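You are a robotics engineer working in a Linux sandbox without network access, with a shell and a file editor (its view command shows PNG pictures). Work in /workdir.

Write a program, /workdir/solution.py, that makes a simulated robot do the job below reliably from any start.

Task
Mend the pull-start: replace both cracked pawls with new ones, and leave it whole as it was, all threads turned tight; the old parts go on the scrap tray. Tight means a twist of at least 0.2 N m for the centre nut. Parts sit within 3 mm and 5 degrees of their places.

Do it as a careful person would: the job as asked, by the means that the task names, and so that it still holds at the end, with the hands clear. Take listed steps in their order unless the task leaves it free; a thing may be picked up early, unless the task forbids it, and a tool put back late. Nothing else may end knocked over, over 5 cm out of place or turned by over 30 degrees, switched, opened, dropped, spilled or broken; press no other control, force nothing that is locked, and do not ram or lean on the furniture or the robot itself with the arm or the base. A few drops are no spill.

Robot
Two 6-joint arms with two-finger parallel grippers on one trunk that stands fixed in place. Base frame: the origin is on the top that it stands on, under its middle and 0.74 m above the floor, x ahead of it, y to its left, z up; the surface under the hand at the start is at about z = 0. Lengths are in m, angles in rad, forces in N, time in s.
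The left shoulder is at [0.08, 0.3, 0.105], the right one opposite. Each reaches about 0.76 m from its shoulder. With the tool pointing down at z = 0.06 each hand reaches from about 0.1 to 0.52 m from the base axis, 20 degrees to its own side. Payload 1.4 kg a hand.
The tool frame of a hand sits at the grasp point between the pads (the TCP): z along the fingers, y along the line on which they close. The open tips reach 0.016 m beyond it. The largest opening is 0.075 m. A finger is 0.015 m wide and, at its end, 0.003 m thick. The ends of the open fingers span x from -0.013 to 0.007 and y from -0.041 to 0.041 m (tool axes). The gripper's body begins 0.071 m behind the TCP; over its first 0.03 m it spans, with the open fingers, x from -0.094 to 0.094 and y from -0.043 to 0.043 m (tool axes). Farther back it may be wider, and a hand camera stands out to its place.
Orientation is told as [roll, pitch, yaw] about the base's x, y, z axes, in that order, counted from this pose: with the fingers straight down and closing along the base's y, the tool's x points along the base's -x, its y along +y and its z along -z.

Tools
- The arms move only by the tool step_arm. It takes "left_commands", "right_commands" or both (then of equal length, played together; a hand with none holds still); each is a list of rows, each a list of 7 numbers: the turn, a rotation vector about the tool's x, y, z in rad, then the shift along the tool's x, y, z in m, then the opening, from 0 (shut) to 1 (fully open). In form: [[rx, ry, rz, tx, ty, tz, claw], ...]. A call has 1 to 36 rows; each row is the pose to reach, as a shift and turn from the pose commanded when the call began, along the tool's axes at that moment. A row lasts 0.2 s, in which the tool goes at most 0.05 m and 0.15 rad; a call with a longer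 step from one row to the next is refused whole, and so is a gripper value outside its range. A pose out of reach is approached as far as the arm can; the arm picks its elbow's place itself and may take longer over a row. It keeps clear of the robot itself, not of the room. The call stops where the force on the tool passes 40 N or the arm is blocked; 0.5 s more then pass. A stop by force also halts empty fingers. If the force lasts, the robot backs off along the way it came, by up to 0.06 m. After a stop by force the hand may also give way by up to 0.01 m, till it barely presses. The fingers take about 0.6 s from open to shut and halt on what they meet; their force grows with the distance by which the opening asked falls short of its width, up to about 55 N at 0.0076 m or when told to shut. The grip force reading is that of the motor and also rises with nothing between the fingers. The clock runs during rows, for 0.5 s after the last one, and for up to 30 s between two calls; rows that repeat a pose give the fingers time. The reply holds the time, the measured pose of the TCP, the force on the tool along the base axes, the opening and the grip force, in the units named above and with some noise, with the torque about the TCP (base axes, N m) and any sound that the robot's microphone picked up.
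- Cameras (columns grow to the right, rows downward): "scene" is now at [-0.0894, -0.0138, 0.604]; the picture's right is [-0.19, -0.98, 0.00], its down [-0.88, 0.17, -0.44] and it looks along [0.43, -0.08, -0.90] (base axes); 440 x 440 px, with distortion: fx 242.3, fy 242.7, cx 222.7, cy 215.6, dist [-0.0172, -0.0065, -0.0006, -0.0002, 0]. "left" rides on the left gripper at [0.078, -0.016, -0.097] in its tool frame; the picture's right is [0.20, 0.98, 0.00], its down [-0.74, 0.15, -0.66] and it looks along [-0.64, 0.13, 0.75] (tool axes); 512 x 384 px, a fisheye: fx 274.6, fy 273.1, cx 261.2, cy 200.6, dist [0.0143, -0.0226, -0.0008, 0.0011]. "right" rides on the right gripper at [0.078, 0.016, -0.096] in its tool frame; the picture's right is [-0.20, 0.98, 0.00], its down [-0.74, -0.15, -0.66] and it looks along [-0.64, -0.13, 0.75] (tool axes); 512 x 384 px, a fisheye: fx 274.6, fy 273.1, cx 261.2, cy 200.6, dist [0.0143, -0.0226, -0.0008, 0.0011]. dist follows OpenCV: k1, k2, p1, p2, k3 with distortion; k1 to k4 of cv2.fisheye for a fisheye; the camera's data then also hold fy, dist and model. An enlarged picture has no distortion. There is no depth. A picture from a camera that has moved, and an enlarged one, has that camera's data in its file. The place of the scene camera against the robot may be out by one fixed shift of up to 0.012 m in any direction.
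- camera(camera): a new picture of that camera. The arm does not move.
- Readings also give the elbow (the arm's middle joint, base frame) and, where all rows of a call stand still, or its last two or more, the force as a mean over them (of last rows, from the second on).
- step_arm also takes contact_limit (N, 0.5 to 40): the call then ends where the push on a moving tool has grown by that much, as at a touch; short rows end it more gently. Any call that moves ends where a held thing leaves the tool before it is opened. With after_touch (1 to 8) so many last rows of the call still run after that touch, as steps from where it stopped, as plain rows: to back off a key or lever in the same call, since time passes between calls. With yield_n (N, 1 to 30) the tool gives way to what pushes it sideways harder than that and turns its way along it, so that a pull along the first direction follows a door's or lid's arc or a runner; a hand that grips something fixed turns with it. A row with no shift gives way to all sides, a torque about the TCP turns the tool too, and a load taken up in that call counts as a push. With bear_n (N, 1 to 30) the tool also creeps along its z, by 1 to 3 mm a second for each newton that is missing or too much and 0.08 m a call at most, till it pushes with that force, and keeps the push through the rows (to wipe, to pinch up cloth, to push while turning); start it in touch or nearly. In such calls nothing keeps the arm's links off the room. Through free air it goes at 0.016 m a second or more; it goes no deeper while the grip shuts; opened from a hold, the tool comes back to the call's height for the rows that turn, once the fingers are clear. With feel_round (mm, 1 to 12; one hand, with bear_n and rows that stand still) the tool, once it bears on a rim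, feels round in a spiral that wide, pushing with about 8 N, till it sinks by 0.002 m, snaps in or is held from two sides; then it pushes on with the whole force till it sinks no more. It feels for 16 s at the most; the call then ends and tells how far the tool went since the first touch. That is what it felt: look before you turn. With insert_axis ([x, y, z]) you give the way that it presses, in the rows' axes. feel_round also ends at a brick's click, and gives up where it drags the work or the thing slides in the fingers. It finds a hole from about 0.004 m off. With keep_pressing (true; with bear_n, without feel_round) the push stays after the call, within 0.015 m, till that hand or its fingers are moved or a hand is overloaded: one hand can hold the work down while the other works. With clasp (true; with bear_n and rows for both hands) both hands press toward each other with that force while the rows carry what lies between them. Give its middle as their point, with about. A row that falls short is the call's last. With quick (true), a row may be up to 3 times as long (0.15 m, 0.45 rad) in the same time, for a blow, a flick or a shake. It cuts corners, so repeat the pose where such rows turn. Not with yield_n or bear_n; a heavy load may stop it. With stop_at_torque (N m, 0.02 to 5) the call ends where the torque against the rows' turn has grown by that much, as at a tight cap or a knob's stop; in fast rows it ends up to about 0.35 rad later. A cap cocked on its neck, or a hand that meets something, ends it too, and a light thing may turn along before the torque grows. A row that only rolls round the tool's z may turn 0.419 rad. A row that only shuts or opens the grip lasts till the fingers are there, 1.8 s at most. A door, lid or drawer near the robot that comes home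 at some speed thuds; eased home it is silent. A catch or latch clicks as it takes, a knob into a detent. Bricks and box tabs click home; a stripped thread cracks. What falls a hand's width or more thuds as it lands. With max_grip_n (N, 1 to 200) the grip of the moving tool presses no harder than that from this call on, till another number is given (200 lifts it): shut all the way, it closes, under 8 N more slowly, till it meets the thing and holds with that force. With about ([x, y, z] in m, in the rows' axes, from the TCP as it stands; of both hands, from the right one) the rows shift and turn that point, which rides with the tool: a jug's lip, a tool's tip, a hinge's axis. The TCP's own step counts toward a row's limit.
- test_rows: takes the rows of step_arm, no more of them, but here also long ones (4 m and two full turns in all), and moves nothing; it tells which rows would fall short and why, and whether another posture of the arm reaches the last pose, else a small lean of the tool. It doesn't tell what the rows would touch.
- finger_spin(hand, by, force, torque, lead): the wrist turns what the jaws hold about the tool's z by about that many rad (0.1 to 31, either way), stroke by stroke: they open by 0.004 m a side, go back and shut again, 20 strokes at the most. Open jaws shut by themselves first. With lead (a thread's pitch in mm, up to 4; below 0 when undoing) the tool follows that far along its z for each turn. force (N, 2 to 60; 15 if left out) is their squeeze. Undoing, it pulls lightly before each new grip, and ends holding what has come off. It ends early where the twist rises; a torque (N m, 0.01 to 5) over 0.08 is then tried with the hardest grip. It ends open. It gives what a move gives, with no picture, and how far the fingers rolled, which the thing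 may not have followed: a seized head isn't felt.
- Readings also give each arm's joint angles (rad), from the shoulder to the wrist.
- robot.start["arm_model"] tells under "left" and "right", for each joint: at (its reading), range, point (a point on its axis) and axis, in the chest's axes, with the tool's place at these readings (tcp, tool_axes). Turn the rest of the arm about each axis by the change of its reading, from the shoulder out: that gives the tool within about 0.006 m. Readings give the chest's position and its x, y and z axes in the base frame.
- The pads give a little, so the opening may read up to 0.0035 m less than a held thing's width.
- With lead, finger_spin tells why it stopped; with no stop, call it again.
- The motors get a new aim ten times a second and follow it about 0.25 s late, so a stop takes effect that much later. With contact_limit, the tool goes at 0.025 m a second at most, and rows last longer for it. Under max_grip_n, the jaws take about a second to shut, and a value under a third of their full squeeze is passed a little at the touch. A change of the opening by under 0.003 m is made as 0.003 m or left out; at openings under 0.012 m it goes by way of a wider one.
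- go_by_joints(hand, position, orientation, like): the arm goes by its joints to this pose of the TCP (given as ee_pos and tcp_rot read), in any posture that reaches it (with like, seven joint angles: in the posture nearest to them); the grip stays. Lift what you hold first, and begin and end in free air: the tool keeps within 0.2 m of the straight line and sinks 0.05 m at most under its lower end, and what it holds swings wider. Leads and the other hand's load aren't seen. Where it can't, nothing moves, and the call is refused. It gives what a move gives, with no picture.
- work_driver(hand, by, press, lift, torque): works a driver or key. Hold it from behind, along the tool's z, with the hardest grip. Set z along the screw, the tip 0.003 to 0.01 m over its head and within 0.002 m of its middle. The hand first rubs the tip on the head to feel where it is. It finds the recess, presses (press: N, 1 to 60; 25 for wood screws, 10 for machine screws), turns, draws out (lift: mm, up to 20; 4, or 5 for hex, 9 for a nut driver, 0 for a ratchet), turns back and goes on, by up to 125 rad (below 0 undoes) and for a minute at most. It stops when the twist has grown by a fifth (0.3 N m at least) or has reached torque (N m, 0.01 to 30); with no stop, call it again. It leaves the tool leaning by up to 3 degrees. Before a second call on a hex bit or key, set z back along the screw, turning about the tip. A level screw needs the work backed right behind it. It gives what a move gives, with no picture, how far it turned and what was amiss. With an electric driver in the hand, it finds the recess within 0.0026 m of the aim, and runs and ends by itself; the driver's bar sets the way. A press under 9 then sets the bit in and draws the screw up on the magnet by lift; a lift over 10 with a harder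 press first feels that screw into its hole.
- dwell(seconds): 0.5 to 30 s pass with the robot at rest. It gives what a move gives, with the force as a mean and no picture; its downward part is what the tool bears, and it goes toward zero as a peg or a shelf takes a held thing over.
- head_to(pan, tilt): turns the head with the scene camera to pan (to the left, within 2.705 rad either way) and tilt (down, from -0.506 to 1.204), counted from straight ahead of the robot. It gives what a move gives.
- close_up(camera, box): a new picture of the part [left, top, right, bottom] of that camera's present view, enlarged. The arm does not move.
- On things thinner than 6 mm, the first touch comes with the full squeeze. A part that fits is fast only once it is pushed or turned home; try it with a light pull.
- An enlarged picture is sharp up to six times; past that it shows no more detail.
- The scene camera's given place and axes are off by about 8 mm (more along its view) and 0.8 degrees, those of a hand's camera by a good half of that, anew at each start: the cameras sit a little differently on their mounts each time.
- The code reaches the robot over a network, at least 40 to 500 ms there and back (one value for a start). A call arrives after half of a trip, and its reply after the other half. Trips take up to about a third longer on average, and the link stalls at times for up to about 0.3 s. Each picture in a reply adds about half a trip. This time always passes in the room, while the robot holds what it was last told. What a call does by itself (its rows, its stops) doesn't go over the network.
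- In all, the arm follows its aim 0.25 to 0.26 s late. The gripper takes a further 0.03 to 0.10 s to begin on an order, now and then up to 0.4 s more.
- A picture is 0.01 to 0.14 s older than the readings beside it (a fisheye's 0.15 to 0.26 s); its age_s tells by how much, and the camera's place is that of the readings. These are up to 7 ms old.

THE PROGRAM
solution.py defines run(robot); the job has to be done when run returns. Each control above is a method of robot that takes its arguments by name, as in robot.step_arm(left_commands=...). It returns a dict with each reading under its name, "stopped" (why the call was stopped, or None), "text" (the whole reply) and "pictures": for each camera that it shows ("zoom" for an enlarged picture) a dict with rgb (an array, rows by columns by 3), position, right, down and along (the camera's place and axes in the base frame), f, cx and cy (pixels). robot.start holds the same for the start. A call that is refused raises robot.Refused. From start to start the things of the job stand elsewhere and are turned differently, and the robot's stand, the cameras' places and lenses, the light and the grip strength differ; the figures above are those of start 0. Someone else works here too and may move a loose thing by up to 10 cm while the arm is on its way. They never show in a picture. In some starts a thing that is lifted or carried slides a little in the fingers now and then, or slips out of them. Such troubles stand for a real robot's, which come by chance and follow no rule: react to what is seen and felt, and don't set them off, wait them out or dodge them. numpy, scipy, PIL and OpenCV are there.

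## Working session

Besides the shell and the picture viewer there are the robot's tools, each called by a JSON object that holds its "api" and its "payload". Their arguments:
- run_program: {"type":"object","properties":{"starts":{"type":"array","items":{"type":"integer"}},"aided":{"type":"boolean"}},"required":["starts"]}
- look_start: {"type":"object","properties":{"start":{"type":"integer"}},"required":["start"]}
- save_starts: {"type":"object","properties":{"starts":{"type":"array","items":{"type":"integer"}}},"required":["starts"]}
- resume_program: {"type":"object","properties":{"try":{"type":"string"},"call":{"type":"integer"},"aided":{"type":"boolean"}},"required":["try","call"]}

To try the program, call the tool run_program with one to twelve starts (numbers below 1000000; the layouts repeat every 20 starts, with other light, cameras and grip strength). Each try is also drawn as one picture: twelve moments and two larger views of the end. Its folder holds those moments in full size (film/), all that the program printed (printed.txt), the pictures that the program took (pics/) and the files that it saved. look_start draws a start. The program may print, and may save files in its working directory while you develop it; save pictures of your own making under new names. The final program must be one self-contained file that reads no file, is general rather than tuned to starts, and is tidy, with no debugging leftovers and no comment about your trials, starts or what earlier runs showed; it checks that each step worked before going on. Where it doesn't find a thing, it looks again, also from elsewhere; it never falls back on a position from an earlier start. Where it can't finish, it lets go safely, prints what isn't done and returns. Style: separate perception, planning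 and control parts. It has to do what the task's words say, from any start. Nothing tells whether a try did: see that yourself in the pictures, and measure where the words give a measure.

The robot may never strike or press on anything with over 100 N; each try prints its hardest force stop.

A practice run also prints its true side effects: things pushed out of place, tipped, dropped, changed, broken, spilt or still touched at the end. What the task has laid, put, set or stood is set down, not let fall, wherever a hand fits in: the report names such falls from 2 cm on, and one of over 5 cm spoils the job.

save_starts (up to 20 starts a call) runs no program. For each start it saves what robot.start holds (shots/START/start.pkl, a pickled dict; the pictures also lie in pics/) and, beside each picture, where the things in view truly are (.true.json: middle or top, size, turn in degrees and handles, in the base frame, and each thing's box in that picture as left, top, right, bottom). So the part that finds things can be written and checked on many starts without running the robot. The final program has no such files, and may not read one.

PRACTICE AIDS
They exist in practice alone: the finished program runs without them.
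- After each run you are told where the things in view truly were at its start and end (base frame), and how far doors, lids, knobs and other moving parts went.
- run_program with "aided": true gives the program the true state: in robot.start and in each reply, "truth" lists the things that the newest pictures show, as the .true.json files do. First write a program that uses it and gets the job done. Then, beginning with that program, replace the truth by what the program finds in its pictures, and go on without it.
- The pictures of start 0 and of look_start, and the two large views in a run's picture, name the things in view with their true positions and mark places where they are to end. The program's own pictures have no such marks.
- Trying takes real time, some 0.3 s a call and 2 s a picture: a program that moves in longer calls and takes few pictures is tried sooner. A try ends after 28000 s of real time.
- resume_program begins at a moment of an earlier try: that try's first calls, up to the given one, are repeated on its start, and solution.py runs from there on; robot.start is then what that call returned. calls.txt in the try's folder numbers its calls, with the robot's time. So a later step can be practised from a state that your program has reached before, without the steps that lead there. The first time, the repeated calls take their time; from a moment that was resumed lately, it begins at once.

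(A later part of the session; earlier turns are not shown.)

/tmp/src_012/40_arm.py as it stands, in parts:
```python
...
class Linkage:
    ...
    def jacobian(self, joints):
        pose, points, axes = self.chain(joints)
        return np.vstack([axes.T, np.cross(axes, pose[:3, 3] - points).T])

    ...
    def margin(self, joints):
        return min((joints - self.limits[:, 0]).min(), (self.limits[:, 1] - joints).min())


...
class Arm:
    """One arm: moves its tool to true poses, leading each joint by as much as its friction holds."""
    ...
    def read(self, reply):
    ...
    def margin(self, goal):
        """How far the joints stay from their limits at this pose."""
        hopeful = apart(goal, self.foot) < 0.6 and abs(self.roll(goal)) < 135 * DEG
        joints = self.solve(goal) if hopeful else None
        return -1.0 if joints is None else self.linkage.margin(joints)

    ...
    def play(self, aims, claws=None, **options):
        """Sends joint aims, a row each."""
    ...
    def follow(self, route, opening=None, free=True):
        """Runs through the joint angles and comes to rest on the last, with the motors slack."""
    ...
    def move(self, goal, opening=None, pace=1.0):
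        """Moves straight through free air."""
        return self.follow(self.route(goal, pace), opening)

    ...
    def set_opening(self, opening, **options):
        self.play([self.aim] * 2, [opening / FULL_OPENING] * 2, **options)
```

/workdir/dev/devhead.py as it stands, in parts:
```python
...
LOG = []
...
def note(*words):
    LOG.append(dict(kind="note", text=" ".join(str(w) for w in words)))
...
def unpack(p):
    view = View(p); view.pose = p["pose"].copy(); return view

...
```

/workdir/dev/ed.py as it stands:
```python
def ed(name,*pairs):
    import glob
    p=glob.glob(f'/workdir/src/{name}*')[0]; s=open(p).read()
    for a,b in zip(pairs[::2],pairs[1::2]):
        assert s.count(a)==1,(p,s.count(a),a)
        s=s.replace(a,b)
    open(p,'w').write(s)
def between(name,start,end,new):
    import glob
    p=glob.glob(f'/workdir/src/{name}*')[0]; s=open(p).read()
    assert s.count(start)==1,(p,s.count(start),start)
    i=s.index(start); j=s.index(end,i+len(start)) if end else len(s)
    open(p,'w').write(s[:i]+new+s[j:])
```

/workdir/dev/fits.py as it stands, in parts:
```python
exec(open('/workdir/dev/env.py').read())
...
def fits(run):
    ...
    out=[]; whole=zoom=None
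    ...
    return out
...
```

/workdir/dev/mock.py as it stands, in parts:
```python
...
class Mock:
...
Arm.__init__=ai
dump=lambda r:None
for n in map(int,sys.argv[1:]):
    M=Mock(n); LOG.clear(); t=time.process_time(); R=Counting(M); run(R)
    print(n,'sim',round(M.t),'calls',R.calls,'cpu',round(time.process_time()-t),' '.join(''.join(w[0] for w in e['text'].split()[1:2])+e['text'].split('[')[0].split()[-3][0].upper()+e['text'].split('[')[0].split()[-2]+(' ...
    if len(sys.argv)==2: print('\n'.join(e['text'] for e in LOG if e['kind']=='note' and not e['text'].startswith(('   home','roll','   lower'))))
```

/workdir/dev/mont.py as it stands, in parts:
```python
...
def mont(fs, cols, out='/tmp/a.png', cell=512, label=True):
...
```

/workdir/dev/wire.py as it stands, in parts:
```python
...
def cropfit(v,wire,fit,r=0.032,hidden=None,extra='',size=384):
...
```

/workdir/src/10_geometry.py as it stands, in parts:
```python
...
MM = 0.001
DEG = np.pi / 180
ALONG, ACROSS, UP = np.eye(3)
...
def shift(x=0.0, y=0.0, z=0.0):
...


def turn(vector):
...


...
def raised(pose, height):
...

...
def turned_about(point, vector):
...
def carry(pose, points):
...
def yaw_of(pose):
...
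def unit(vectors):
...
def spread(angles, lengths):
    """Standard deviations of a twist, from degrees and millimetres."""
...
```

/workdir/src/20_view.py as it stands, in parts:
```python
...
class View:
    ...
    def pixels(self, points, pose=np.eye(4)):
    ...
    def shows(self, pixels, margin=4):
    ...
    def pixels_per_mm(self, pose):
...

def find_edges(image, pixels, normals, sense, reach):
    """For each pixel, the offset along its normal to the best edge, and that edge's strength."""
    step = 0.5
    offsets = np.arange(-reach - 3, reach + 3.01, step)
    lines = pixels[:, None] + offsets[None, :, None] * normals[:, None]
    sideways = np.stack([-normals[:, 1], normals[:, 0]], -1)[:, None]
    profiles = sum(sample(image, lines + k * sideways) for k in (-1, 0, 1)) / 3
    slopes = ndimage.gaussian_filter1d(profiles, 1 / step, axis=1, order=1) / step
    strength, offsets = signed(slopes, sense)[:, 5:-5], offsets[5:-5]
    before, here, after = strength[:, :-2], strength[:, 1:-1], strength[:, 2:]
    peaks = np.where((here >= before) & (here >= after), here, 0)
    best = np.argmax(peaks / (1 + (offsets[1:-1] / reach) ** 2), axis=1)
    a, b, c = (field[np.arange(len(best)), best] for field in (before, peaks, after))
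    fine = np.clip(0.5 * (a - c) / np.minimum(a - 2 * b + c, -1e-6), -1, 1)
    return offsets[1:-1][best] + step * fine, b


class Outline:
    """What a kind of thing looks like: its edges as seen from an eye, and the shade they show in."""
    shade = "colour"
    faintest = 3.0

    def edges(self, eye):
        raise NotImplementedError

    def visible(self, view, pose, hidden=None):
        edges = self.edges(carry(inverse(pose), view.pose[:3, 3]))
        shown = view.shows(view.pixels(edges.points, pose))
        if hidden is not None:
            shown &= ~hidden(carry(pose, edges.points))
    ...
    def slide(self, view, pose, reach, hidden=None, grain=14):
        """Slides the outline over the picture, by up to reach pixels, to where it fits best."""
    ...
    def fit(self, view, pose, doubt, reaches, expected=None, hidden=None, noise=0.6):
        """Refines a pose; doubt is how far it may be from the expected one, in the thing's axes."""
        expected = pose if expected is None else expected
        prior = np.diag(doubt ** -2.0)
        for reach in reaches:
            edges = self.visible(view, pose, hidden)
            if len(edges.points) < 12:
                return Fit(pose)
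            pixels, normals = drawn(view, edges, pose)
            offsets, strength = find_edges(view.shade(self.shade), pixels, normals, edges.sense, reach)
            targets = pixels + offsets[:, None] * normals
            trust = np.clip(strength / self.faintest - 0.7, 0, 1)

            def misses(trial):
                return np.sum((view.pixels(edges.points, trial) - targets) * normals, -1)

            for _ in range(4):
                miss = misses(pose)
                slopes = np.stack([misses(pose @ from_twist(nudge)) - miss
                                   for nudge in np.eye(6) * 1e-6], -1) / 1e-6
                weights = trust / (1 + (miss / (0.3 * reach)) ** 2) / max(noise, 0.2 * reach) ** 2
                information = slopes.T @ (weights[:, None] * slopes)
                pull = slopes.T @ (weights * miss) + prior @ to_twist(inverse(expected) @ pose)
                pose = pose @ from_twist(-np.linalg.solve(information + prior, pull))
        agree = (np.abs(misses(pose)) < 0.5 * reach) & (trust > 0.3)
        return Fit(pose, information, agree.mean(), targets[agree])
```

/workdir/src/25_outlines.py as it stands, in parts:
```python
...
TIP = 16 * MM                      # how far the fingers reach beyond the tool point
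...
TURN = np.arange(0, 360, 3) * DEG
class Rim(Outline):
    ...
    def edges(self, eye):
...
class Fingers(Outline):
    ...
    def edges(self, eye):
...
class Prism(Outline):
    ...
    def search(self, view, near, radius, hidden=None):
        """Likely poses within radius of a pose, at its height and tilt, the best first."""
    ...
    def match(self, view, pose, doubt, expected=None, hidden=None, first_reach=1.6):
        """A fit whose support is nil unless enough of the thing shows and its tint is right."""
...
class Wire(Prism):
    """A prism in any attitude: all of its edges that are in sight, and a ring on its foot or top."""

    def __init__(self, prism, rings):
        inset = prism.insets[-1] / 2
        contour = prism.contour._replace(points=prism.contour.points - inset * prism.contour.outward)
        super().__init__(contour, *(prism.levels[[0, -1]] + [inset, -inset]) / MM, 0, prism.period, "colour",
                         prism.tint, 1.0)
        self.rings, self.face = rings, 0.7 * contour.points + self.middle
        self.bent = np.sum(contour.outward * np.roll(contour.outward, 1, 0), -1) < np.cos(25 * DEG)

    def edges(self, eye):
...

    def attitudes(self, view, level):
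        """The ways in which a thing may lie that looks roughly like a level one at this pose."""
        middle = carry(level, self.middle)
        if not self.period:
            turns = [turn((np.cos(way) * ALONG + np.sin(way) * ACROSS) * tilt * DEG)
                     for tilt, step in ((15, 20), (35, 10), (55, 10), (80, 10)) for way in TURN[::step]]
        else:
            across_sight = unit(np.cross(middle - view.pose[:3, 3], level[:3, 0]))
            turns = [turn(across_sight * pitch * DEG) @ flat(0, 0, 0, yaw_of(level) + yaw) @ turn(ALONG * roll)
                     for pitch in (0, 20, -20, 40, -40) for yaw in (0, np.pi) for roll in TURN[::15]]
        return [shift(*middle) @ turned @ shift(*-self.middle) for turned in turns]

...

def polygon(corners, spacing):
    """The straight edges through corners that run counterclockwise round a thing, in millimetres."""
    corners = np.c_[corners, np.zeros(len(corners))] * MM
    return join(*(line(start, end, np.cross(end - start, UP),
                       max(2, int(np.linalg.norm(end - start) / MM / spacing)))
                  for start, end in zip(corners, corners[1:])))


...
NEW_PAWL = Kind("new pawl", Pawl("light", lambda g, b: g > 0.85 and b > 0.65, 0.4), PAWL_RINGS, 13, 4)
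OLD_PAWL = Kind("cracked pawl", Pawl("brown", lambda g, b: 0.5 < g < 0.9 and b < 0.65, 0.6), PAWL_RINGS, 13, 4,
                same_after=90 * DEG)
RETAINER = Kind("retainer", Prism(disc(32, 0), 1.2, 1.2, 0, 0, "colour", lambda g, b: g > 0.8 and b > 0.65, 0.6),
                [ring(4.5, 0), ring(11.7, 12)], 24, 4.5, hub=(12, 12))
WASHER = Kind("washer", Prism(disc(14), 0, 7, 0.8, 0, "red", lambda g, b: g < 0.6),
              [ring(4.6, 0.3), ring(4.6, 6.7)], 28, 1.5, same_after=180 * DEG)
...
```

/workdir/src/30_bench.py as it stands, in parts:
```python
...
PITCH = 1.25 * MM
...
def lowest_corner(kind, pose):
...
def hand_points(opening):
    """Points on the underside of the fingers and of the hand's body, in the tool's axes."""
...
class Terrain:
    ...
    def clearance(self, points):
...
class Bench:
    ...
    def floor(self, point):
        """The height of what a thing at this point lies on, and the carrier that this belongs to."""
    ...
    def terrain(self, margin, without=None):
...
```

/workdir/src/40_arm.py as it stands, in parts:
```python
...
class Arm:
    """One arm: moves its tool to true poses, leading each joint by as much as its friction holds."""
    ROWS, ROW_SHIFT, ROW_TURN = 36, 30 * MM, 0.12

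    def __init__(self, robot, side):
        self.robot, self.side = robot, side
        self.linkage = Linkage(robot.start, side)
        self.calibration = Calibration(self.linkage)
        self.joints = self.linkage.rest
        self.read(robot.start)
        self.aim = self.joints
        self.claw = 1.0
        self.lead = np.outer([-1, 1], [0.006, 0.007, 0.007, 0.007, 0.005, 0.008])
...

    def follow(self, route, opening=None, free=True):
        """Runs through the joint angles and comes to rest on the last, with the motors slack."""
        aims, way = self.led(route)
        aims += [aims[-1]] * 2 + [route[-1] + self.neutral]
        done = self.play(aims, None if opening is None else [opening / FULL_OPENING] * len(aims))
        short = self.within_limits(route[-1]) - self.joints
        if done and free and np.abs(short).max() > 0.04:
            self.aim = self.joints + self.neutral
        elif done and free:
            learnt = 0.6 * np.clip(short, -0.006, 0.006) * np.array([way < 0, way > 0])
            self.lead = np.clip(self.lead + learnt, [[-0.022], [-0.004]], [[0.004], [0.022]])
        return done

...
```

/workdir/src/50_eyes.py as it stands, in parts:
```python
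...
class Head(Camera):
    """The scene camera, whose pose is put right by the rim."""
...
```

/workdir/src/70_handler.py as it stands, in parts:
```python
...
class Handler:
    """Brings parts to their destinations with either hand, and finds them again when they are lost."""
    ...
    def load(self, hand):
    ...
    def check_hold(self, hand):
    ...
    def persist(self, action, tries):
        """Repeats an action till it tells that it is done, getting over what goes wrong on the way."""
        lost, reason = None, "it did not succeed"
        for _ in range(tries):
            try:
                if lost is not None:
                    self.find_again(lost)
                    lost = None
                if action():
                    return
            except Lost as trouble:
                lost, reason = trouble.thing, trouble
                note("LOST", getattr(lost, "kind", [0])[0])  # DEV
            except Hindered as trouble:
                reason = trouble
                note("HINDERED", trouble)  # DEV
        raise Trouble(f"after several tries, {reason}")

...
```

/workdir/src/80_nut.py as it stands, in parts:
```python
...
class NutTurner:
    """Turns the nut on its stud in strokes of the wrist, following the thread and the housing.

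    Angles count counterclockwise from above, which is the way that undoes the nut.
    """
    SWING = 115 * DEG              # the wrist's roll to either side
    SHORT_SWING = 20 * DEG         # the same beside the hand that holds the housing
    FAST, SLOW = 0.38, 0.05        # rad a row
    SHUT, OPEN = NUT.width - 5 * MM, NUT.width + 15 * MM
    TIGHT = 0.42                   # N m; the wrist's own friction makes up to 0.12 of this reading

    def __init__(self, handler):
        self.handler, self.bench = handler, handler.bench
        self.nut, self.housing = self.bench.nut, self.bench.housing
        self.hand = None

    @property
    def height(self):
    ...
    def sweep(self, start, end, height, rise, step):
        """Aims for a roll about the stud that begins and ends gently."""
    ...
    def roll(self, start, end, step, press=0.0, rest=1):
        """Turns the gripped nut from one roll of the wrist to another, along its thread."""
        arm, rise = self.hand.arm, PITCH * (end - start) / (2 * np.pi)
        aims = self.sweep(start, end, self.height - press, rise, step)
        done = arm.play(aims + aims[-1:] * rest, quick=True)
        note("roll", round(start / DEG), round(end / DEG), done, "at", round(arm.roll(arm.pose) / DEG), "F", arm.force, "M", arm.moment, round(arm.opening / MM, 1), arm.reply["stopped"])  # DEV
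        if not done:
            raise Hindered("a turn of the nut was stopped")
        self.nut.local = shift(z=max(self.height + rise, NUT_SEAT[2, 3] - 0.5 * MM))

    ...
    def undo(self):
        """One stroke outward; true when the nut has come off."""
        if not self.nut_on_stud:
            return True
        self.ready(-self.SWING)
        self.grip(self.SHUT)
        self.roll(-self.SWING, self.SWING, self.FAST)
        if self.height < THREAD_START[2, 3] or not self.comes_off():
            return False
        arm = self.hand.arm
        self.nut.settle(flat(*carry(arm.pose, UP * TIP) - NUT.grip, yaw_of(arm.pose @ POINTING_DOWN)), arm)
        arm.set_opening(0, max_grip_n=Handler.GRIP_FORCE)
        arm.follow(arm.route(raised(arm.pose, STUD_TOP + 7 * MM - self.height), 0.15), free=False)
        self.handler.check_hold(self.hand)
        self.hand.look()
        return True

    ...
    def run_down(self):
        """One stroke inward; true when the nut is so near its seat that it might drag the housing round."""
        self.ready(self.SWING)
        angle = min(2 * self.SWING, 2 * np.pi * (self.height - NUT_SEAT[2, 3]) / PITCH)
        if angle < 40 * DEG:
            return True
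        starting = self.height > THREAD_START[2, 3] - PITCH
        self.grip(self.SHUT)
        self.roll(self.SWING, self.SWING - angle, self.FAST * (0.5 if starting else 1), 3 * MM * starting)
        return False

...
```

View /tmp/a.png

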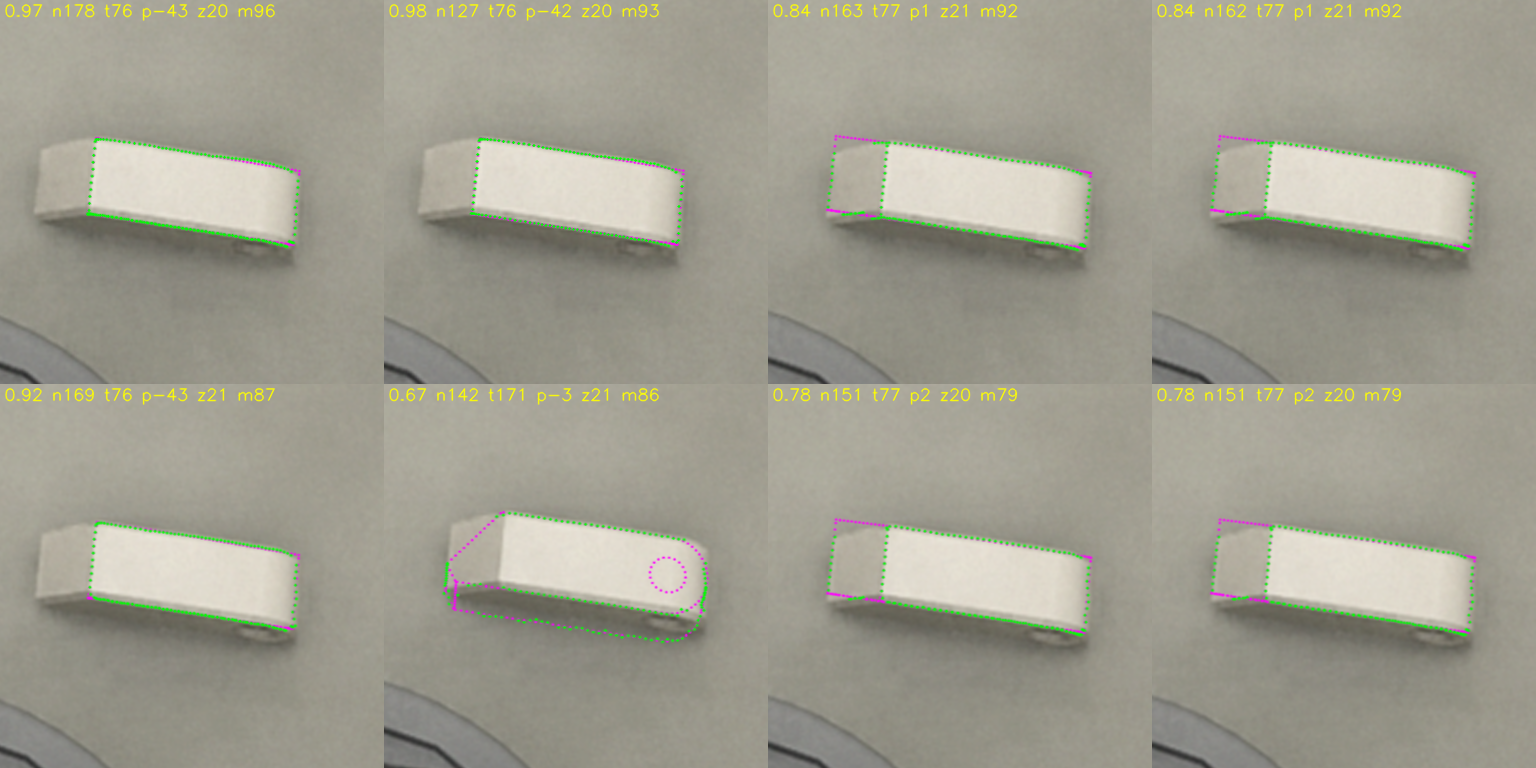

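```bash
cd /workdir && cat > /tmp/e.py <<'E'
exec(open('/workdir/dev/ed.py').read())
ed('20','''def find_edges(image, pixels, normals, sense, reach):
    """For each pixel, the offset along its normal to the best edge, and that edge's strength."""''','''def find_edges(image, pixels, normals, sense, reach, ample):
    """For each pixel, the offset along its normal to the nearest strong edge, and that edge's strength."""''',
'''    best = np.argmax(peaks / (1 + (offsets[1:-1] / reach) ** 2), axis=1)''','''    best = np.argmax(peaks / (1 + peaks / ample) / (1 + (offsets[1:-1] / reach) ** 2), axis=1)''',
'''    faintest = 3.0
''','''    faintest, ample = 3.0, np.inf      # the weakest edge that counts, and the strength that is enough
''','''edges.sense, reach)
''','''edges.sense, reach, self.ample)
''')
ed('25','''and a ring on its foot or top."""
''','''and a ring on its foot or top."""
    faintest, ample = 2.0, 4.0
''','''        inset = prism.insets[-1] / 2
''','''        inset = prism.insets[-1] / 3
''')
between('25','    def attitudes(','def polygon','''    def attitudes(self, sight, yaw):
        """The turns with which a thing rests on a face or its edge, and those with which it may lean."""
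        if not self.period:
            def tilted(tilts, step):
                return [turn(UP * way) @ turn(ACROSS * tilt * DEG) for tilt in tilts for way in TURN[::step]]
            return [np.eye(4), turn(ALONG * np.pi)] + tilted([90], 5), tilted([15], 20) + tilted([35, 55, 75], 10)
        rolled = [turn(UP * way) @ turn(ALONG * roll) for way in (yaw, yaw + np.pi) for roll in TURN[::15]]
        across_sight = unit(np.cross(sight, carry(turn(UP * yaw), ALONG)))
        return rolled[::2], [turn(across_sight * pitch * DEG) @ turned for pitch in (0, 18, -18, 36, -36) for turned in rolled]

    def find(self, view, level, hidden=None):
        """Of the attitudes that look roughly like a level pose, the one that explains the most edges."""
        scale, middle = view.pixels_per_mm(level), carry(level, self.middle)

        def merit(fit):
            return len({tuple(cell) for cell in np.round(np.array(fit.pixels) / scale)}) * fit.support

        def best_of(turns, tilt):
            fits = []
            for turned in turns:
                pose = self.slide(view, shift(*middle) @ turned @ shift(*-self.middle), 7 * scale, hidden, grain=7)
                doubt = spread(np.hypot(tilt, 10 * turned[2, :3]) * [1, 1, 1 if self.period else 0.01], 6)
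                fits.append((self.match(view, pose, doubt, hidden=hidden, first_reach=2.5), doubt))
            fits.sort(key=lambda pair: -merit(pair[0]))
            return max((self.match(view, fit.pose, doubt, hidden=hidden) for fit, doubt in fits[:5]), key=merit)

        resting, leaning = self.attitudes(middle - view.pose[:3, 3], yaw_of(level))
        resting, leaning = best_of(resting, 0.2), best_of(leaning, 10)
        note("      merits", round(merit(resting)), round(merit(leaning)))  # DEV
        return leaning if merit(leaning) > 1.2 * merit(resting) else resting


''')
E
python3 /tmp/e.py; cat > /tmp/v.py <<'E'
exec(open('/workdir/dev/wire.py').read())
ims=[]
for run,kind,p,sl in (('012_start27',NEW_PAWL,[0.075,-0.033,0.007],slice(1,4,2)),('012_start24',WASHER,[0.317,0.087,0.055],slice(0,2))):
    L=load(run)['log']; W=kind.wire; p=np.array(p)
    V=[unpack(e['view']) for e in L if e['kind']=='view' and e['name']=='scene'][-70 if kind is NEW_PAWL else -2:]
    V=sorted([v for v in V if v.shows(v.pixels(p),60)],key=lambda v:-v.pixels_per_mm(shift(*p)))
    for view in (V[1:3]+V[-1:] if kind is NEW_PAWL else V[:1]):
        level=kind.outline.search(view,shift(*(p-W.middle)),0.03)[0]
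        f=W.find(view,level); ims.append(cropfit(view,W,f,extra=LOG[-1]['text'].strip()[6:]))
mont(ims,4,cell=384)
E
python3 /tmp/v.py
```

```text
(no output)
```

View /tmp/a.png

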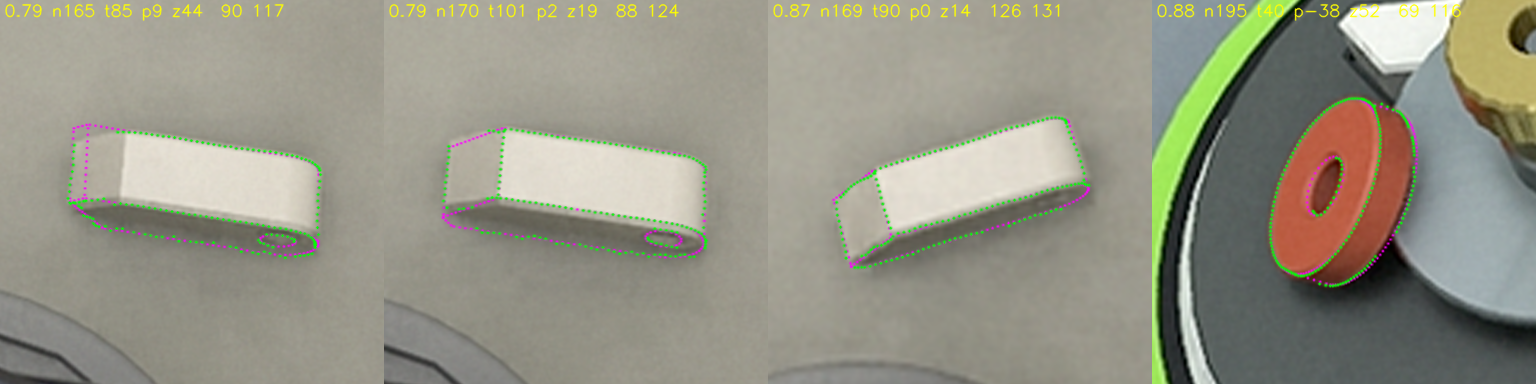

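```bash
cd /workdir && cat > exp/chaos.py <<'E'
STOP_AFTER = 11
_travel = Handler.travel
DROPS = {}
def travel(self, hand, goal, opening=None):
    global RNG
    if "RNG" not in globals(): RNG = np.random.default_rng(int(hand.arm.robot.start["pictures"]["scene"]["rgb"].sum()))
    part, arm = self.load(hand), hand.arm
    if part is not None and DROPS.get(id(part), 0) < 1 and part.width == part.kind.width and RNG.random() < (0.6 if part.kind is NEW_PAWL else 0.25):
        DROPS[id(part)] = DROPS.get(id(part), 0) + 1
        way = self.planner.way(arm, goal, part, opening)
        arm.follow(way[:max(int(min(RNG.uniform(0.3, 1.2), 1) * len(way)), 1)])
        provoke = RNG.random() < (0.8 if part.kind is NEW_PAWL else 0.4)
        if provoke:
            for way in RNG.permutation([1, -1]):
                tool = raised(arm.pose, 0.012) @ turned_about(UP * TIP, ALONG * way * 48 * DEG)
                if arm.margin(tool) > 0 and self.bench.terrain(2 * MM, without=part).clearance(carry(tool, hand_points(part.width + 0.03))) > 0:
                    arm.move(tool); break
        note("DROP", part.kind.name, provoke, part.middle / MM)
        arm.set_opening(part.width + 0.03); back = raised(arm.pose, 0.02); arm.move(back); arm.set_opening(0)
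        self.check_hold(hand)
    return _travel(self, hand, goal, opening)
Handler.travel = travel
E
python3 dev/build.py exp/chaos.py
```

```text
2327 lines
```

{"api": "run_program", "payload": {"starts": [41,42,44,45,47,55], "aided": true}}

```text
start 41: the program ran to its end; ended at 185 s after 122 calls; force stops 0; side effects: none; picture: runs/013_start41/film.png
truly, at the start (base frame, m): white pawl middle [0.191, -0.127, 0.017], turned 5.0 degrees; white pawl middle [0.272, -0.137, 0.017], turned -106.0 degrees; pawl retainer middle [0.265, 0.1, 0.059], turned -90.0 degrees; friction washer middle [0.265, 0.1, 0.068], turned -90.0 degrees; centre nut middle [0.265, 0.1, 0.079], turned -90.0 degrees; cracked pawl middle [0.236, 0.086, 0.047], turned -105.0 degrees; cracked pawl middle [0.294, 0.114, 0.047], turned 75.0 degrees; scrap tray middle [0.383, -0.112, 0.024], turned 178.0 degrees; blue t-shirt middle [0.326, -0.417, 0.05], its own corners (two of the hem, then the upper outer ends) [[0.369, -0.318, 0.006], [0.35, -0.35, 0.005], [0.286, -0.32, 0.034], [0.301, -0.32, 0.008]], the middle of its top edge [0.305, -0.475, 0.082], 12% lying open; washing basket middle [0.32, -0.42, 0.045], turned 0.0 degrees; pull-start job board middle [0.3, 0.1, 0.005], turned -90.0 degrees; pull-start middle [0.291, 0.1, 0.046], turned -90.0 degrees; pull-start leaflet middle [0.586, 0.114, 0.133], turned -91.0 degrees
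truly, at the end (base frame, m): white pawl middle [0.191, -0.127, 0.017], turned 5.0 degrees; white pawl middle [0.272, -0.137, 0.017], turned -106.0 degrees; pawl retainer middle [0.26, 0.196, 0.03], turned -68.0 degrees; friction washer middle [0.315, 0.309, 0.014], turned -30.0 degrees; centre nut middle [0.286, 0.264, 0.018], turned -158.0 degrees; cracked pawl middle [0.247, 0.076, 0.047], turned -86.0 degrees; cracked pawl middle [0.292, 0.12, 0.047], turned 93.0 degrees; scrap tray middle [0.383, -0.112, 0.024], turned 178.0 degrees; blue t-shirt middle [0.326, -0.417, 0.05], its own corners (two of the hem, then the upper outer ends) [[0.369, -0.318, 0.006], [0.35, -0.35, 0.005], [0.286, -0.32, 0.034], [0.301, -0.32, 0.008]], the middle of its top edge [0.305, -0.475, 0.082], 12% lying open; washing basket middle [0.32, -0.42, 0.045], turned 0.0 degrees; pull-start middle [0.294, 0.107, 0.046], turned -71.0 degrees; pull-start job board middle [0.3, 0.1, 0.005], turned -90.0 degrees; pull-start leaflet middle [0.586, 0.114, 0.133], turned -91.0 degrees
The retainer slipped out of the left hand.
Could not take the retainer off: 'Kind' object is not subscriptable.
Not done: take the retainer off; scrap the first cracked pawl; scrap the second cracked pawl; fit the first new pawl; fit the second new pawl; fit the retainer; fit the washer; start the nut; run the nut down; tighten the nut.

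start 42: the program ran to its end; ended at 244 s after 122 calls; force stops 0; side effects: none; picture: runs/013_start42/film.png
truly, at the start (base frame, m): white pawl middle [0.16, -0.026, 0.017], turned -49.0 degrees; white pawl middle [0.166, -0.073, 0.017], turned 176.0 degrees; pawl retainer middle [0.265, 0.15, 0.059], turned -90.0 degrees; friction washer middle [0.265, 0.15, 0.068], turned -90.0 degrees; centre nut middle [0.265, 0.15, 0.079], turned -90.0 degrees; cracked pawl middle [0.236, 0.136, 0.047], turned -105.0 degrees; cracked pawl middle [0.294, 0.164, 0.047], turned 75.0 degrees; scrap tray middle [0.382, -0.046, 0.024], turned 45.0 degrees; blue t-shirt middle [0.326, -0.367, 0.05], its own corners (two of the hem, then the upper outer ends) [[0.369, -0.268, 0.006], [0.35, -0.3, 0.005], [0.286, -0.27, 0.035], [0.301, -0.27, 0.008]], the middle of its top edge [0.304, -0.426, 0.082], 12% lying open; washing basket middle [0.32, -0.37, 0.045], turned 0.0 degrees; pull-start job board middle [0.3, 0.15, 0.005], turned -90.0 degrees; pull-start middle [0.291, 0.15, 0.046], turned -90.0 degrees; pull-start leaflet middle [0.584, 0.147, 0.133], turned -92.0 degrees
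truly, at the end (base frame, m): white pawl middle [0.16, -0.026, 0.017], turned -49.0 degrees; white pawl middle [0.166, -0.073, 0.017], turned 176.0 degrees; pawl retainer middle [0.243, 0.349, 0.017], turned -36.0 degrees; friction washer middle [0.313, 0.359, 0.014], turned -26.0 degrees; centre nut middle [0.346, 0.315, 0.018], turned -36.0 degrees; cracked pawl middle [0.237, 0.132, 0.047], turned -98.0 degrees; cracked pawl middle [0.291, 0.166, 0.047], turned 81.0 degrees; scrap tray middle [0.382, -0.046, 0.024], turned 45.0 degrees; blue t-shirt middle [0.326, -0.367, 0.05], its own corners (two of the hem, then the upper outer ends) [[0.369, -0.268, 0.006], [0.35, -0.3, 0.005], [0.286, -0.27, 0.034], [0.301, -0.27, 0.008]], the middle of its top edge [0.304, -0.425, 0.082], 12% lying open; washing basket middle [0.32, -0.37, 0.045], turned 0.0 degrees; pull-start middle [0.29, 0.152, 0.046], turned -83.0 degrees; pull-start job board middle [0.3, 0.15, 0.005], turned -90.0 degrees; pull-start leaflet middle [0.584, 0.147, 0.133], turned -92.0 degrees
The retainer slipped out of the left hand.
Could not take the retainer off: 'Kind' object is not subscriptable.
Not done: take the retainer off; scrap the first cracked pawl; scrap the second cracked pawl; fit the first new pawl; fit the second new pawl; fit the retainer; fit the washer; start the nut; run the nut down; tighten the nut.

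start 44: the program ran to its end; ended at 239 s after 158 calls; force stops 0; side effects: none; picture: runs/013_start44/film.png
truly, at the start (base frame, m): white pawl middle [0.184, -0.156, 0.012], turned -42.0 degrees; white pawl middle [0.25, -0.149, 0.017], turned 24.0 degrees; pawl retainer middle [0.315, 0.05, 0.059], turned -90.0 degrees; centre nut middle [0.315, 0.05, 0.079], turned -90.0 degrees; cracked pawl middle [0.286, 0.036, 0.047], turned -105.0 degrees; cracked pawl middle [0.344, 0.064, 0.047], turned 75.0 degrees; scrap tray middle [0.425, -0.155, 0.024], turned -90.0 degrees; blue t-shirt middle [0.376, -0.467, 0.05], its own corners (two of the hem, then the upper outer ends) [[0.419, -0.368, 0.006], [0.4, -0.4, 0.005], [0.336, -0.37, 0.034], [0.351, -0.37, 0.008]], the middle of its top edge [0.355, -0.525, 0.082], 12% lying open; washing basket middle [0.37, -0.47, 0.045], turned 0.0 degrees; pull-start middle [0.341, 0.05, 0.046], turned -90.0 degrees; pull-start job board middle [0.35, 0.05, 0.005], turned -90.0 degrees; pull-start leaflet middle [0.628, 0.088, 0.133], turned -92.0 degrees
truly, at the end (base frame, m): white pawl middle [0.183, -0.156, 0.012], turned -42.0 degrees; white pawl middle [0.25, -0.149, 0.017], turned 24.0 degrees; pawl retainer middle [0.38, 0.273, 0.017], turned -150.0 degrees; friction washer middle [0.305, 0.259, 0.014], turned -30.0 degrees; centre nut middle [0.336, 0.214, 0.018], turned -160.0 degrees; cracked pawl middle [0.422, -0.128, 0.021], turned -136.0 degrees; cracked pawl middle [0.343, 0.064, 0.047], turned 80.0 degrees; scrap tray middle [0.425, -0.155, 0.024], turned -90.0 degrees; blue t-shirt middle [0.376, -0.467, 0.05], its own corners (two of the hem, then the upper outer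 ends) [[0.419, -0.368, 0.006], [0.4, -0.4, 0.005], [0.336, -0.37, 0.034], [0.351, -0.37, 0.008]], the middle of its top edge [0.355, -0.525, 0.082], 12% lying open; washing basket middle [0.37, -0.47, 0.045], turned 0.0 degrees; pull-start middle [0.342, 0.05, 0.046], turned -84.0 degrees; pull-start job board middle [0.35, 0.05, 0.005], turned -90.0 degrees; pull-start leaflet middle [0.628, 0.088, 0.133], turned -92.0 degrees
The cracked pawl slipped out of the right hand.
Could not scrap the first cracked pawl: 'Kind' object is not subscriptable.
Not done: scrap the first cracked pawl; scrap the second cracked pawl; fit the first new pawl; fit the second new pawl; fit the retainer; fit the washer; start the nut; run the nut down; tighten the nut.

start 45: the program ran to its end; ended at 151 s after 92 calls; force stops 0; side effects: none; picture: runs/013_start45/film.png
truly, at the start (base frame, m): white pawl middle [0.241, -0.171, 0.017], turned -127.0 degrees; white pawl middle [0.28, -0.134, 0.017], turned -90.0 degrees; pawl retainer middle [0.265, 0.05, 0.059], turned -90.0 degrees; centre nut middle [0.265, 0.05, 0.079], turned -90.0 degrees; cracked pawl middle [0.236, 0.036, 0.047], turned -105.0 degrees; cracked pawl middle [0.294, 0.064, 0.047], turned 75.0 degrees; scrap tray middle [0.375, -0.155, 0.024], turned -90.0 degrees; blue t-shirt middle [0.326, -0.467, 0.05], its own corners (two of the hem, then the upper outer ends) [[0.369, -0.368, 0.006], [0.35, -0.4, 0.005], [0.286, -0.37, 0.034], [0.301, -0.37, 0.008]], the middle of its top edge [0.305, -0.525, 0.082], 12% lying open; washing basket middle [0.32, -0.47, 0.045], turned 0.0 degrees; pull-start job board middle [0.3, 0.05, 0.005], turned -90.0 degrees; pull-start middle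 [0.291, 0.05, 0.046], turned -90.0 degrees; pull-start leaflet middle [0.58, 0.049, 0.133], turned -91.0 degrees
truly, at the end (base frame, m): white pawl middle [0.241, -0.171, 0.017], turned -127.0 degrees; white pawl middle [0.28, -0.134, 0.017], turned -90.0 degrees; pawl retainer middle [0.265, 0.05, 0.059], turned -90.0 degrees; friction washer middle [0.265, 0.05, 0.068], turned -90.0 degrees; centre nut middle [0.285, 0.194, 0.018], turned -36.0 degrees; cracked pawl middle [0.236, 0.036, 0.047], turned -105.0 degrees; cracked pawl middle [0.294, 0.064, 0.047], turned 75.0 degrees; scrap tray middle [0.375, -0.155, 0.024], turned -90.0 degrees; blue t-shirt middle [0.326, -0.467, 0.05], its own corners (two of the hem, then the upper outer ends) [[0.369, -0.368, 0.006], [0.35, -0.4, 0.005], [0.286, -0.37, 0.034], [0.301, -0.37, 0.008]], the middle of its top edge [0.305, -0.525, 0.082], 12% lying open; washing basket middle [0.32, -0.47, 0.045], turned 0.0 degrees; pull-start middle [0.291, 0.05, 0.046], turned -90.0 degrees; pull-start job board middle [0.3, 0.05, 0.005], turned -90.0 degrees; pull-start leaflet middle [0.58, 0.049, 0.133], turned -91.0 degrees
The nut slipped out of the left hand.
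Could not set the nut aside: 'Kind' object is not subscriptable.
Not done: set the nut aside; take the washer off; take the retainer off; scrap the first cracked pawl; scrap the second cracked pawl; fit the first new pawl; fit the second new pawl; fit the retainer; fit the washer; start the nut; run the nut down; tighten the nut.

start 47: the program ran to its end; ended at 166 s after 88 calls; force stops 0; side effects: none; picture: runs/013_start47/film.png
truly, at the start (base frame, m): white pawl middle [0.132, -0.112, 0.012], turned 172.0 degrees; white pawl middle [0.179, -0.073, 0.017], turned 10.0 degrees; pawl retainer middle [0.265, 0.1, 0.059], turned -90.0 degrees; friction washer middle [0.265, 0.1, 0.068], turned -90.0 degrees; centre nut middle [0.265, 0.1, 0.079], turned -90.0 degrees; cracked pawl middle [0.236, 0.086, 0.047], turned -105.0 degrees; cracked pawl middle [0.294, 0.114, 0.047], turned 75.0 degrees; scrap tray middle [0.356, -0.103, 0.024], turned -66.0 degrees; blue t-shirt middle [0.326, -0.417, 0.05], its own corners (two of the hem, then the upper outer ends) [[0.369, -0.318, 0.006], [0.35, -0.35, 0.005], [0.286, -0.32, 0.034], [0.301, -0.32, 0.008]], the middle of its top edge [0.305, -0.475, 0.082], 12% lying open; washing basket middle [0.32, -0.42, 0.045], turned 0.0 degrees; pull-start job board middle [0.3, 0.1, 0.005], turned -90.0 degrees; pull-start middle [0.291, 0.1, 0.046], turned -90.0 degrees; pull-start leaflet middle [0.578, 0.094, 0.133], turned -93.0 degrees
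truly, at the end (base frame, m): white pawl middle [0.132, -0.111, 0.012], turned 172.0 degrees; white pawl middle [0.179, -0.073, 0.017], turned 10.0 degrees; pawl retainer middle [0.266, 0.101, 0.059], turned -88.0 degrees; friction washer middle [0.266, 0.101, 0.068], turned -88.0 degrees; centre nut middle [0.281, 0.236, 0.018], turned -12.0 degrees; cracked pawl middle [0.238, 0.086, 0.047], turned -103.0 degrees; cracked pawl middle [0.294, 0.115, 0.047], turned 77.0 degrees; scrap tray middle [0.356, -0.103, 0.024], turned -66.0 degrees; blue t-shirt middle [0.326, -0.417, 0.05], its own corners (two of the hem, then the upper outer ends) [[0.369, -0.318, 0.006], [0.35, -0.35, 0.005], [0.286, -0.32, 0.034], [0.301, -0.32, 0.008]], the middle of its top edge [0.305, -0.475, 0.082], 12% lying open; washing basket middle [0.32, -0.42, 0.045], turned 0.0 degrees; pull-start middle [0.292, 0.102, 0.046], turned -88.0 degrees; pull-start job board middle [0.3, 0.1, 0.005], turned -90.0 degrees; pull-start leaflet middle [0.578, 0.094, 0.133], turned -93.0 degrees
The nut slipped out of the left hand.
Could not set the nut aside: 'Kind' object is not subscriptable.
Not done: set the nut aside; take the washer off; take the retainer off; scrap the first cracked pawl; scrap the second cracked pawl; fit the first new pawl; fit the second new pawl; fit the retainer; fit the washer; start the nut; run the nut down; tighten the nut.

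start 55: the program ran to its end; ended at 232 s after 148 calls; force stops 0; side effects: none; picture: runs/013_start55/film.png
truly, at the start (base frame, m): white pawl middle [0.207, -0.126, 0.017], turned -168.0 degrees; white pawl middle [0.121, -0.033, 0.006], turned -63.0 degrees; pawl retainer middle [0.265, 0.1, 0.059], turned -90.0 degrees; centre nut middle [0.265, 0.1, 0.079], turned -90.0 degrees; cracked pawl middle [0.236, 0.086, 0.047], turned -105.0 degrees; cracked pawl middle [0.294, 0.114, 0.047], turned 75.0 degrees; scrap tray middle [0.325, -0.104, 0.024], turned 152.0 degrees; blue t-shirt middle [0.326, -0.417, 0.05], its own corners (two of the hem, then the upper outer ends) [[0.369, -0.318, 0.006], [0.35, -0.35, 0.005], [0.286, -0.32, 0.034], [0.301, -0.32, 0.008]], the middle of its top edge [0.305, -0.475, 0.082], 12% lying open; washing basket middle [0.32, -0.42, 0.045], turned 0.0 degrees; pull-start job board middle [0.3, 0.1, 0.005], turned -90.0 degrees; pull-start middle [0.291, 0.1, 0.046], turned -90.0 degrees; pull-start leaflet middle [0.576, 0.114, 0.133], turned -89.0 degrees
truly, at the end (base frame, m): white pawl middle [0.207, -0.126, 0.017], turned -168.0 degrees; white pawl middle [0.121, -0.033, 0.006], turned -63.0 degrees; pawl retainer middle [0.345, 0.235, 0.017], turned -30.0 degrees; friction washer middle [0.256, 0.31, 0.014], turned -31.0 degrees; centre nut middle [0.285, 0.265, 0.018], turned -34.0 degrees; cracked pawl middle [0.303, -0.094, 0.021], turned -73.0 degrees; cracked pawl middle [0.347, -0.115, 0.021], turned 107.0 degrees; scrap tray middle [0.325, -0.104, 0.024], turned 153.0 degrees; blue t-shirt middle [0.326, -0.417, 0.05], its own corners (two of the hem, then the upper outer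 ends) [[0.369, -0.318, 0.006], [0.35, -0.35, 0.005], [0.286, -0.32, 0.034], [0.301, -0.32, 0.008]], the middle of its top edge [0.305, -0.475, 0.082], 12% lying open; washing basket middle [0.32, -0.42, 0.045], turned 0.0 degrees; pull-start middle [0.292, 0.103, 0.046], turned -88.0 degrees; pull-start job board middle [0.3, 0.1, 0.005], turned -90.0 degrees; pull-start leaflet middle [0.576, 0.114, 0.133], turned -89.0 degrees
The cracked pawl slipped out of the left hand.
Could not scrap the second cracked pawl: 'Kind' object is not subscriptable.
Not done: scrap the second cracked pawl; fit the first new pawl; fit the second new pawl; fit the retainer; fit the washer; start the nut; run the nut down; tighten the nut.
```

```bash
cd /workdir && sed -i 's/note("LOST", getattr(lost, "kind", \[0\])\[0\])/note("LOST", lost.kind.name if hasattr(lost, "kind") else "housing")/' src/70_handler.py; for s in 41 42 44; do echo "start $s"; awk '/== STEP 1 /{p=1} /== STEP 2 /{p=0} p&&/nut at/{z=$0; sub(/.*housing/,""); printf "%s", $0} p&&/^roll/{sub(/.* F /,"F"); sub(/\] M.*/,"]"); printf " %s\n", $0} p&&/pull/{print}' runs/013_start$s/notes.txt | cut -c1-110; echo; done; grep -h "^rim\|spin" runs/013_start41/notes.txt | tail -12 | cut -c1-90; grep -h survey runs/013*/notes.txt | tr '\n' ';'
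```

```text
start 41
 [0. 0. 0.] [0. 0. 0.] F[ 2.3 -1.7  1.4]
 [0.77 0.76 0.44] F[ 1.9 -1.4  1.5]
 [3.71 1.18 1.16] F[ 1.8 -1.1  2.5]
 [5.14 2.97 1.14] F[ 1.9 -0.6  1.8]
 [5.55 3.19 1.79] F[ 2.1 -0.8  1.5]
 [7.33 3.32 0.95] F[ 3.1 -1.   3.3]
 [8.07 3.37 0.6 ] F[ 1.7 -1.   1.5]
 [8.37 3.77 0.78] F[ 3.5 -2.5  0.6]
 [14.77  5.03  0.54] F[ 1.8 -0.6  4. ]
 [16.25  4.84  0.63] F[ 2.5 -0.7  1.3]
 [19.06  4.96 -1.41] F[ 1.9 -1.6  2.3]
   pull 2.4 [ 0.2 -0.4 -2. ]

start 42
 [0. 0. 0.] [0. 0. 0.] F[ 2.2 -0.9  0.4]
 [0.8  0.28 1.08] F[ 3.3 -0.7  1.5]
 [ 1.01 -0.13  1.04] F[ 2.3 -0.1  0.4]
 [ 4.44  0.03 -0.47] F[ 2.1 -0.7  2.6]
 [ 4.4  -0.08 -0.29] F[ 2.1 -0.3  0.4]
 [ 4.51  0.08 -0.68] F[0.6 0.1 0.8]
 [ 5.41 -0.56 -0.73] F[ 2.9 -0.5  2.4]
 [ 5.47 -0.48 -0.8 ] F[2.1 0.  2.1]
 [ 5.5  -0.63 -0.04] F[1.9 0.2 0. ]
 [ 6.09 -0.7   0.27] F[1.8 0.  0.2]
   pull 3.2 [-0.8  0.4 -2.6]

start 44
 [0. 0. 0.] [0. 0. 0.] F[ 2.8 -0.8  1.4]
 [ 1.1  -0.13  2.21] F[ 3.6 -1.3  2.9]
 [1.55 1.01 1.18] F[ 2.5 -1.3  0.3]
 [4.26 0.74 0.  ] F[ 1.3 -2.6  0.9]
 [ 4.63  1.17 -0.26] F[ 1.6 -2.5  0.6]
 [ 5.    1.18 -0.49] F[ 3.1 -1.9  0.9]
 [ 5.04  1.92 -0.41] F[ 2.2 -0.7  0.2]
 [ 5.17  1.55 -0.51] F[1.8 0.5 0.9]
 [ 5.21  1.41 -0.81] F[ 2.8 -1.2  0.4]
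 [ 5.57  1.61 -0.78] F[ 3.1 -1.7  1.3]
 [ 5.51  1.89 -1.18] F[ 2.4 -2.4  0.3]
   pull 1.6 [-0.4  0.7 -0.6]

   spin 231 231 0.0
rim left 11.7 231 1.0 [ 0.    0.    2.81  0.69 -1.93  0.3 ]
   spin 190 192 0.0
rim left 11.4 190 0.91 [ 0.08 -0.03 -0.19 -1.06 -0.48  0.29]
rim left 4.2 83 0.93 [-0.38  0.2  -0.06  0.37 -0.91 -0.84]
rim left 2.6 202 1.0 [ 0.18 -0.07  0.08 -1.14 -0.02  0.04]
   spin 190 190 -0.0
rim left 11.7 190 0.94 [-0.01 -0.04  0.19 -0.08 -0.33  0.19]
rim left 4.0 18 0.95 [-0.   -0.09  0.    0.66 -0.39 -0.97]
rim left 2.0 220 1.0 [ 0.07 -0.1  -0.1  -0.17  0.28  0.07]
   spin 201 201 0.0
rim left 11.3 201 0.91 [-0.03  0.03  0.05  0.44  0.06 -0.08]
survey [-0.01 -0.01 -0.  ] False;survey [-0.01 -0.04 -0.01] False;survey [ 0.   -0.01 -0.  ] False;survey [ 0.01 -0.51  0.48] False;survey [-0.    0.01 -0.  ] False;survey [-0.    0.2   0.07] False;survey [-0.02  0.07  0.02] False;
```

```bash
cd /workdir && cat > /tmp/e.py <<'E'
exec(open('/workdir/dev/ed.py').read())
ed('40','''    ROWS, ROW_SHIFT, ROW_TURN = 36, 30 * MM, 0.12
''','''    ROWS, ROW_SHIFT, ROW_TURN = 36, 30 * MM, 0.12
    STIFFNESS = np.array([70, 70, 70, 10, 10, 7.5])        # of the joints, in N m a radian
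''','''    def follow(self, route''','''    def pressing(self, force):
        """By how much the joints have to be led for the tool to press straight down with this force."""
        return -force * self.linkage.jacobian(self.joints)[5] / self.STIFFNESS

    def follow(self, route''')
ed('80','''        """Turns the gripped nut from one roll of the wrist to another, along its thread."""
        arm, rise = self.hand.arm, PITCH * (end - start) / (2 * np.pi)
        aims = self.sweep(start, end, self.height - press, rise, step)
        done = arm.play(aims + aims[-1:] * rest, quick=True)
''','''        """Turns the gripped nut from one roll of the wrist to another, along its thread."""
        arm, rise = self.hand.arm, PITCH * (end - start) / (2 * np.pi)
        aims = [arm.joints + arm.neutral] * (2 if press else 0) + self.sweep(start, end, self.height, rise, step)
        done = arm.play(list(np.array(aims + aims[-1:] * rest) + arm.pressing(press)), quick=True)
''','''        self.roll(-self.SWING, self.SWING, self.FAST)''','''        self.roll(-self.SWING, self.SWING, self.FAST, self.PRESS)''',
'''self.FAST * (0.5 if starting else 1), 3 * MM * starting)''','''self.FAST * (0.5 if starting else 1), self.PRESS)''',
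'''    TIGHT = 0.42 ''','''    PRESS = 7                      # N; starts the thread, and keeps the loose housing from sliding
    TIGHT = 0.42 ''')
E
python3 /tmp/e.py; python3 - <<'E'
s=open('/workdir/dev/mock.py').read()
s=s.replace("dump=lambda r:None\n","""dump=lambda r:None
if sys.argv[1]=='chaos':
    sys.argv.pop(1); exec(open('/workdir/exp/chaos.py').read()); _find=Head.find; R2=np.random.default_rng(1)
    def find(s,bench,kind,near,known):
        if M.job.handler is None: return _find(s,bench,kind,near,known)
        p=near@turned_about(kind.core,ALONG*np.pi/2*R2.choice([1,-1]) if kind is NEW_PAWL else ACROSS*(0 if kind is OLD_PAWL else 0.35 if kind is RETAINER else 0.7))
        c=lowest_corner(kind,p); return iter([raised(p,bench.floor(c)[0]-c[2])])
    Head.find=find
    _so=Arm.set_opening
    def so(s,o,**k):
        _so(s,o,**k)
        if sys._getframe(1).f_code.co_name=='travel': s.opening=o
    Arm.set_opening=so
""").replace("M=Mock(n); LOG.clear();","M=Mock(n); LOG.clear(); globals().get('DROPS',{}).clear();")
open('/workdir/dev/mock.py','w').write(s)
E
python3 dev/mock.py chaos 0 2 4 5 7 2>&1 | grep -v "slipped\|Not done" | cut -c1-250
```

```text
Both pawls are replaced and the nut is tight.
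0 sim 484 calls 179 cpu 15 wL0.26 rL0.29 cR0.15 cL0.18~ cR0.27 nL0.2~ nR0.18~ nL0.18 nL0.28 rL0.29 wL0.26 nL0.23
Could not fit the second new pawl: no hand has room and reach for the new pawl.
2 sim 339 calls 120 cpu 10 wL0.27 rL0.28 cL0.21 cL0.16 nL0.26 nL0.21
Could not fit the first new pawl: no hand has room and reach for the new pawl.
4 sim 330 calls 119 cpu 17 wL0.23 rL0.23 cR0.15 cR0.12 nR0.23~ nL0.13
Both pawls are replaced and the nut is tight.
5 sim 570 calls 216 cpu 21 wL0.23 rL0.27 cR0.15 cR0.23 nR0.21~ nR0.08~ nL0.23~ nR0.21 nR0.28~ nR0.18~ nR0.28~ nL0.26 rL0.27 wL0.23 wR0.14~ wR0.23 nL0.21
Could not scrap the second cracked pawl: no hand has room and reach for the cracked pawl.
7 sim 275 calls 98 cpu 13 wL0.26 rL0.29 cL0.18 cL0.15
```

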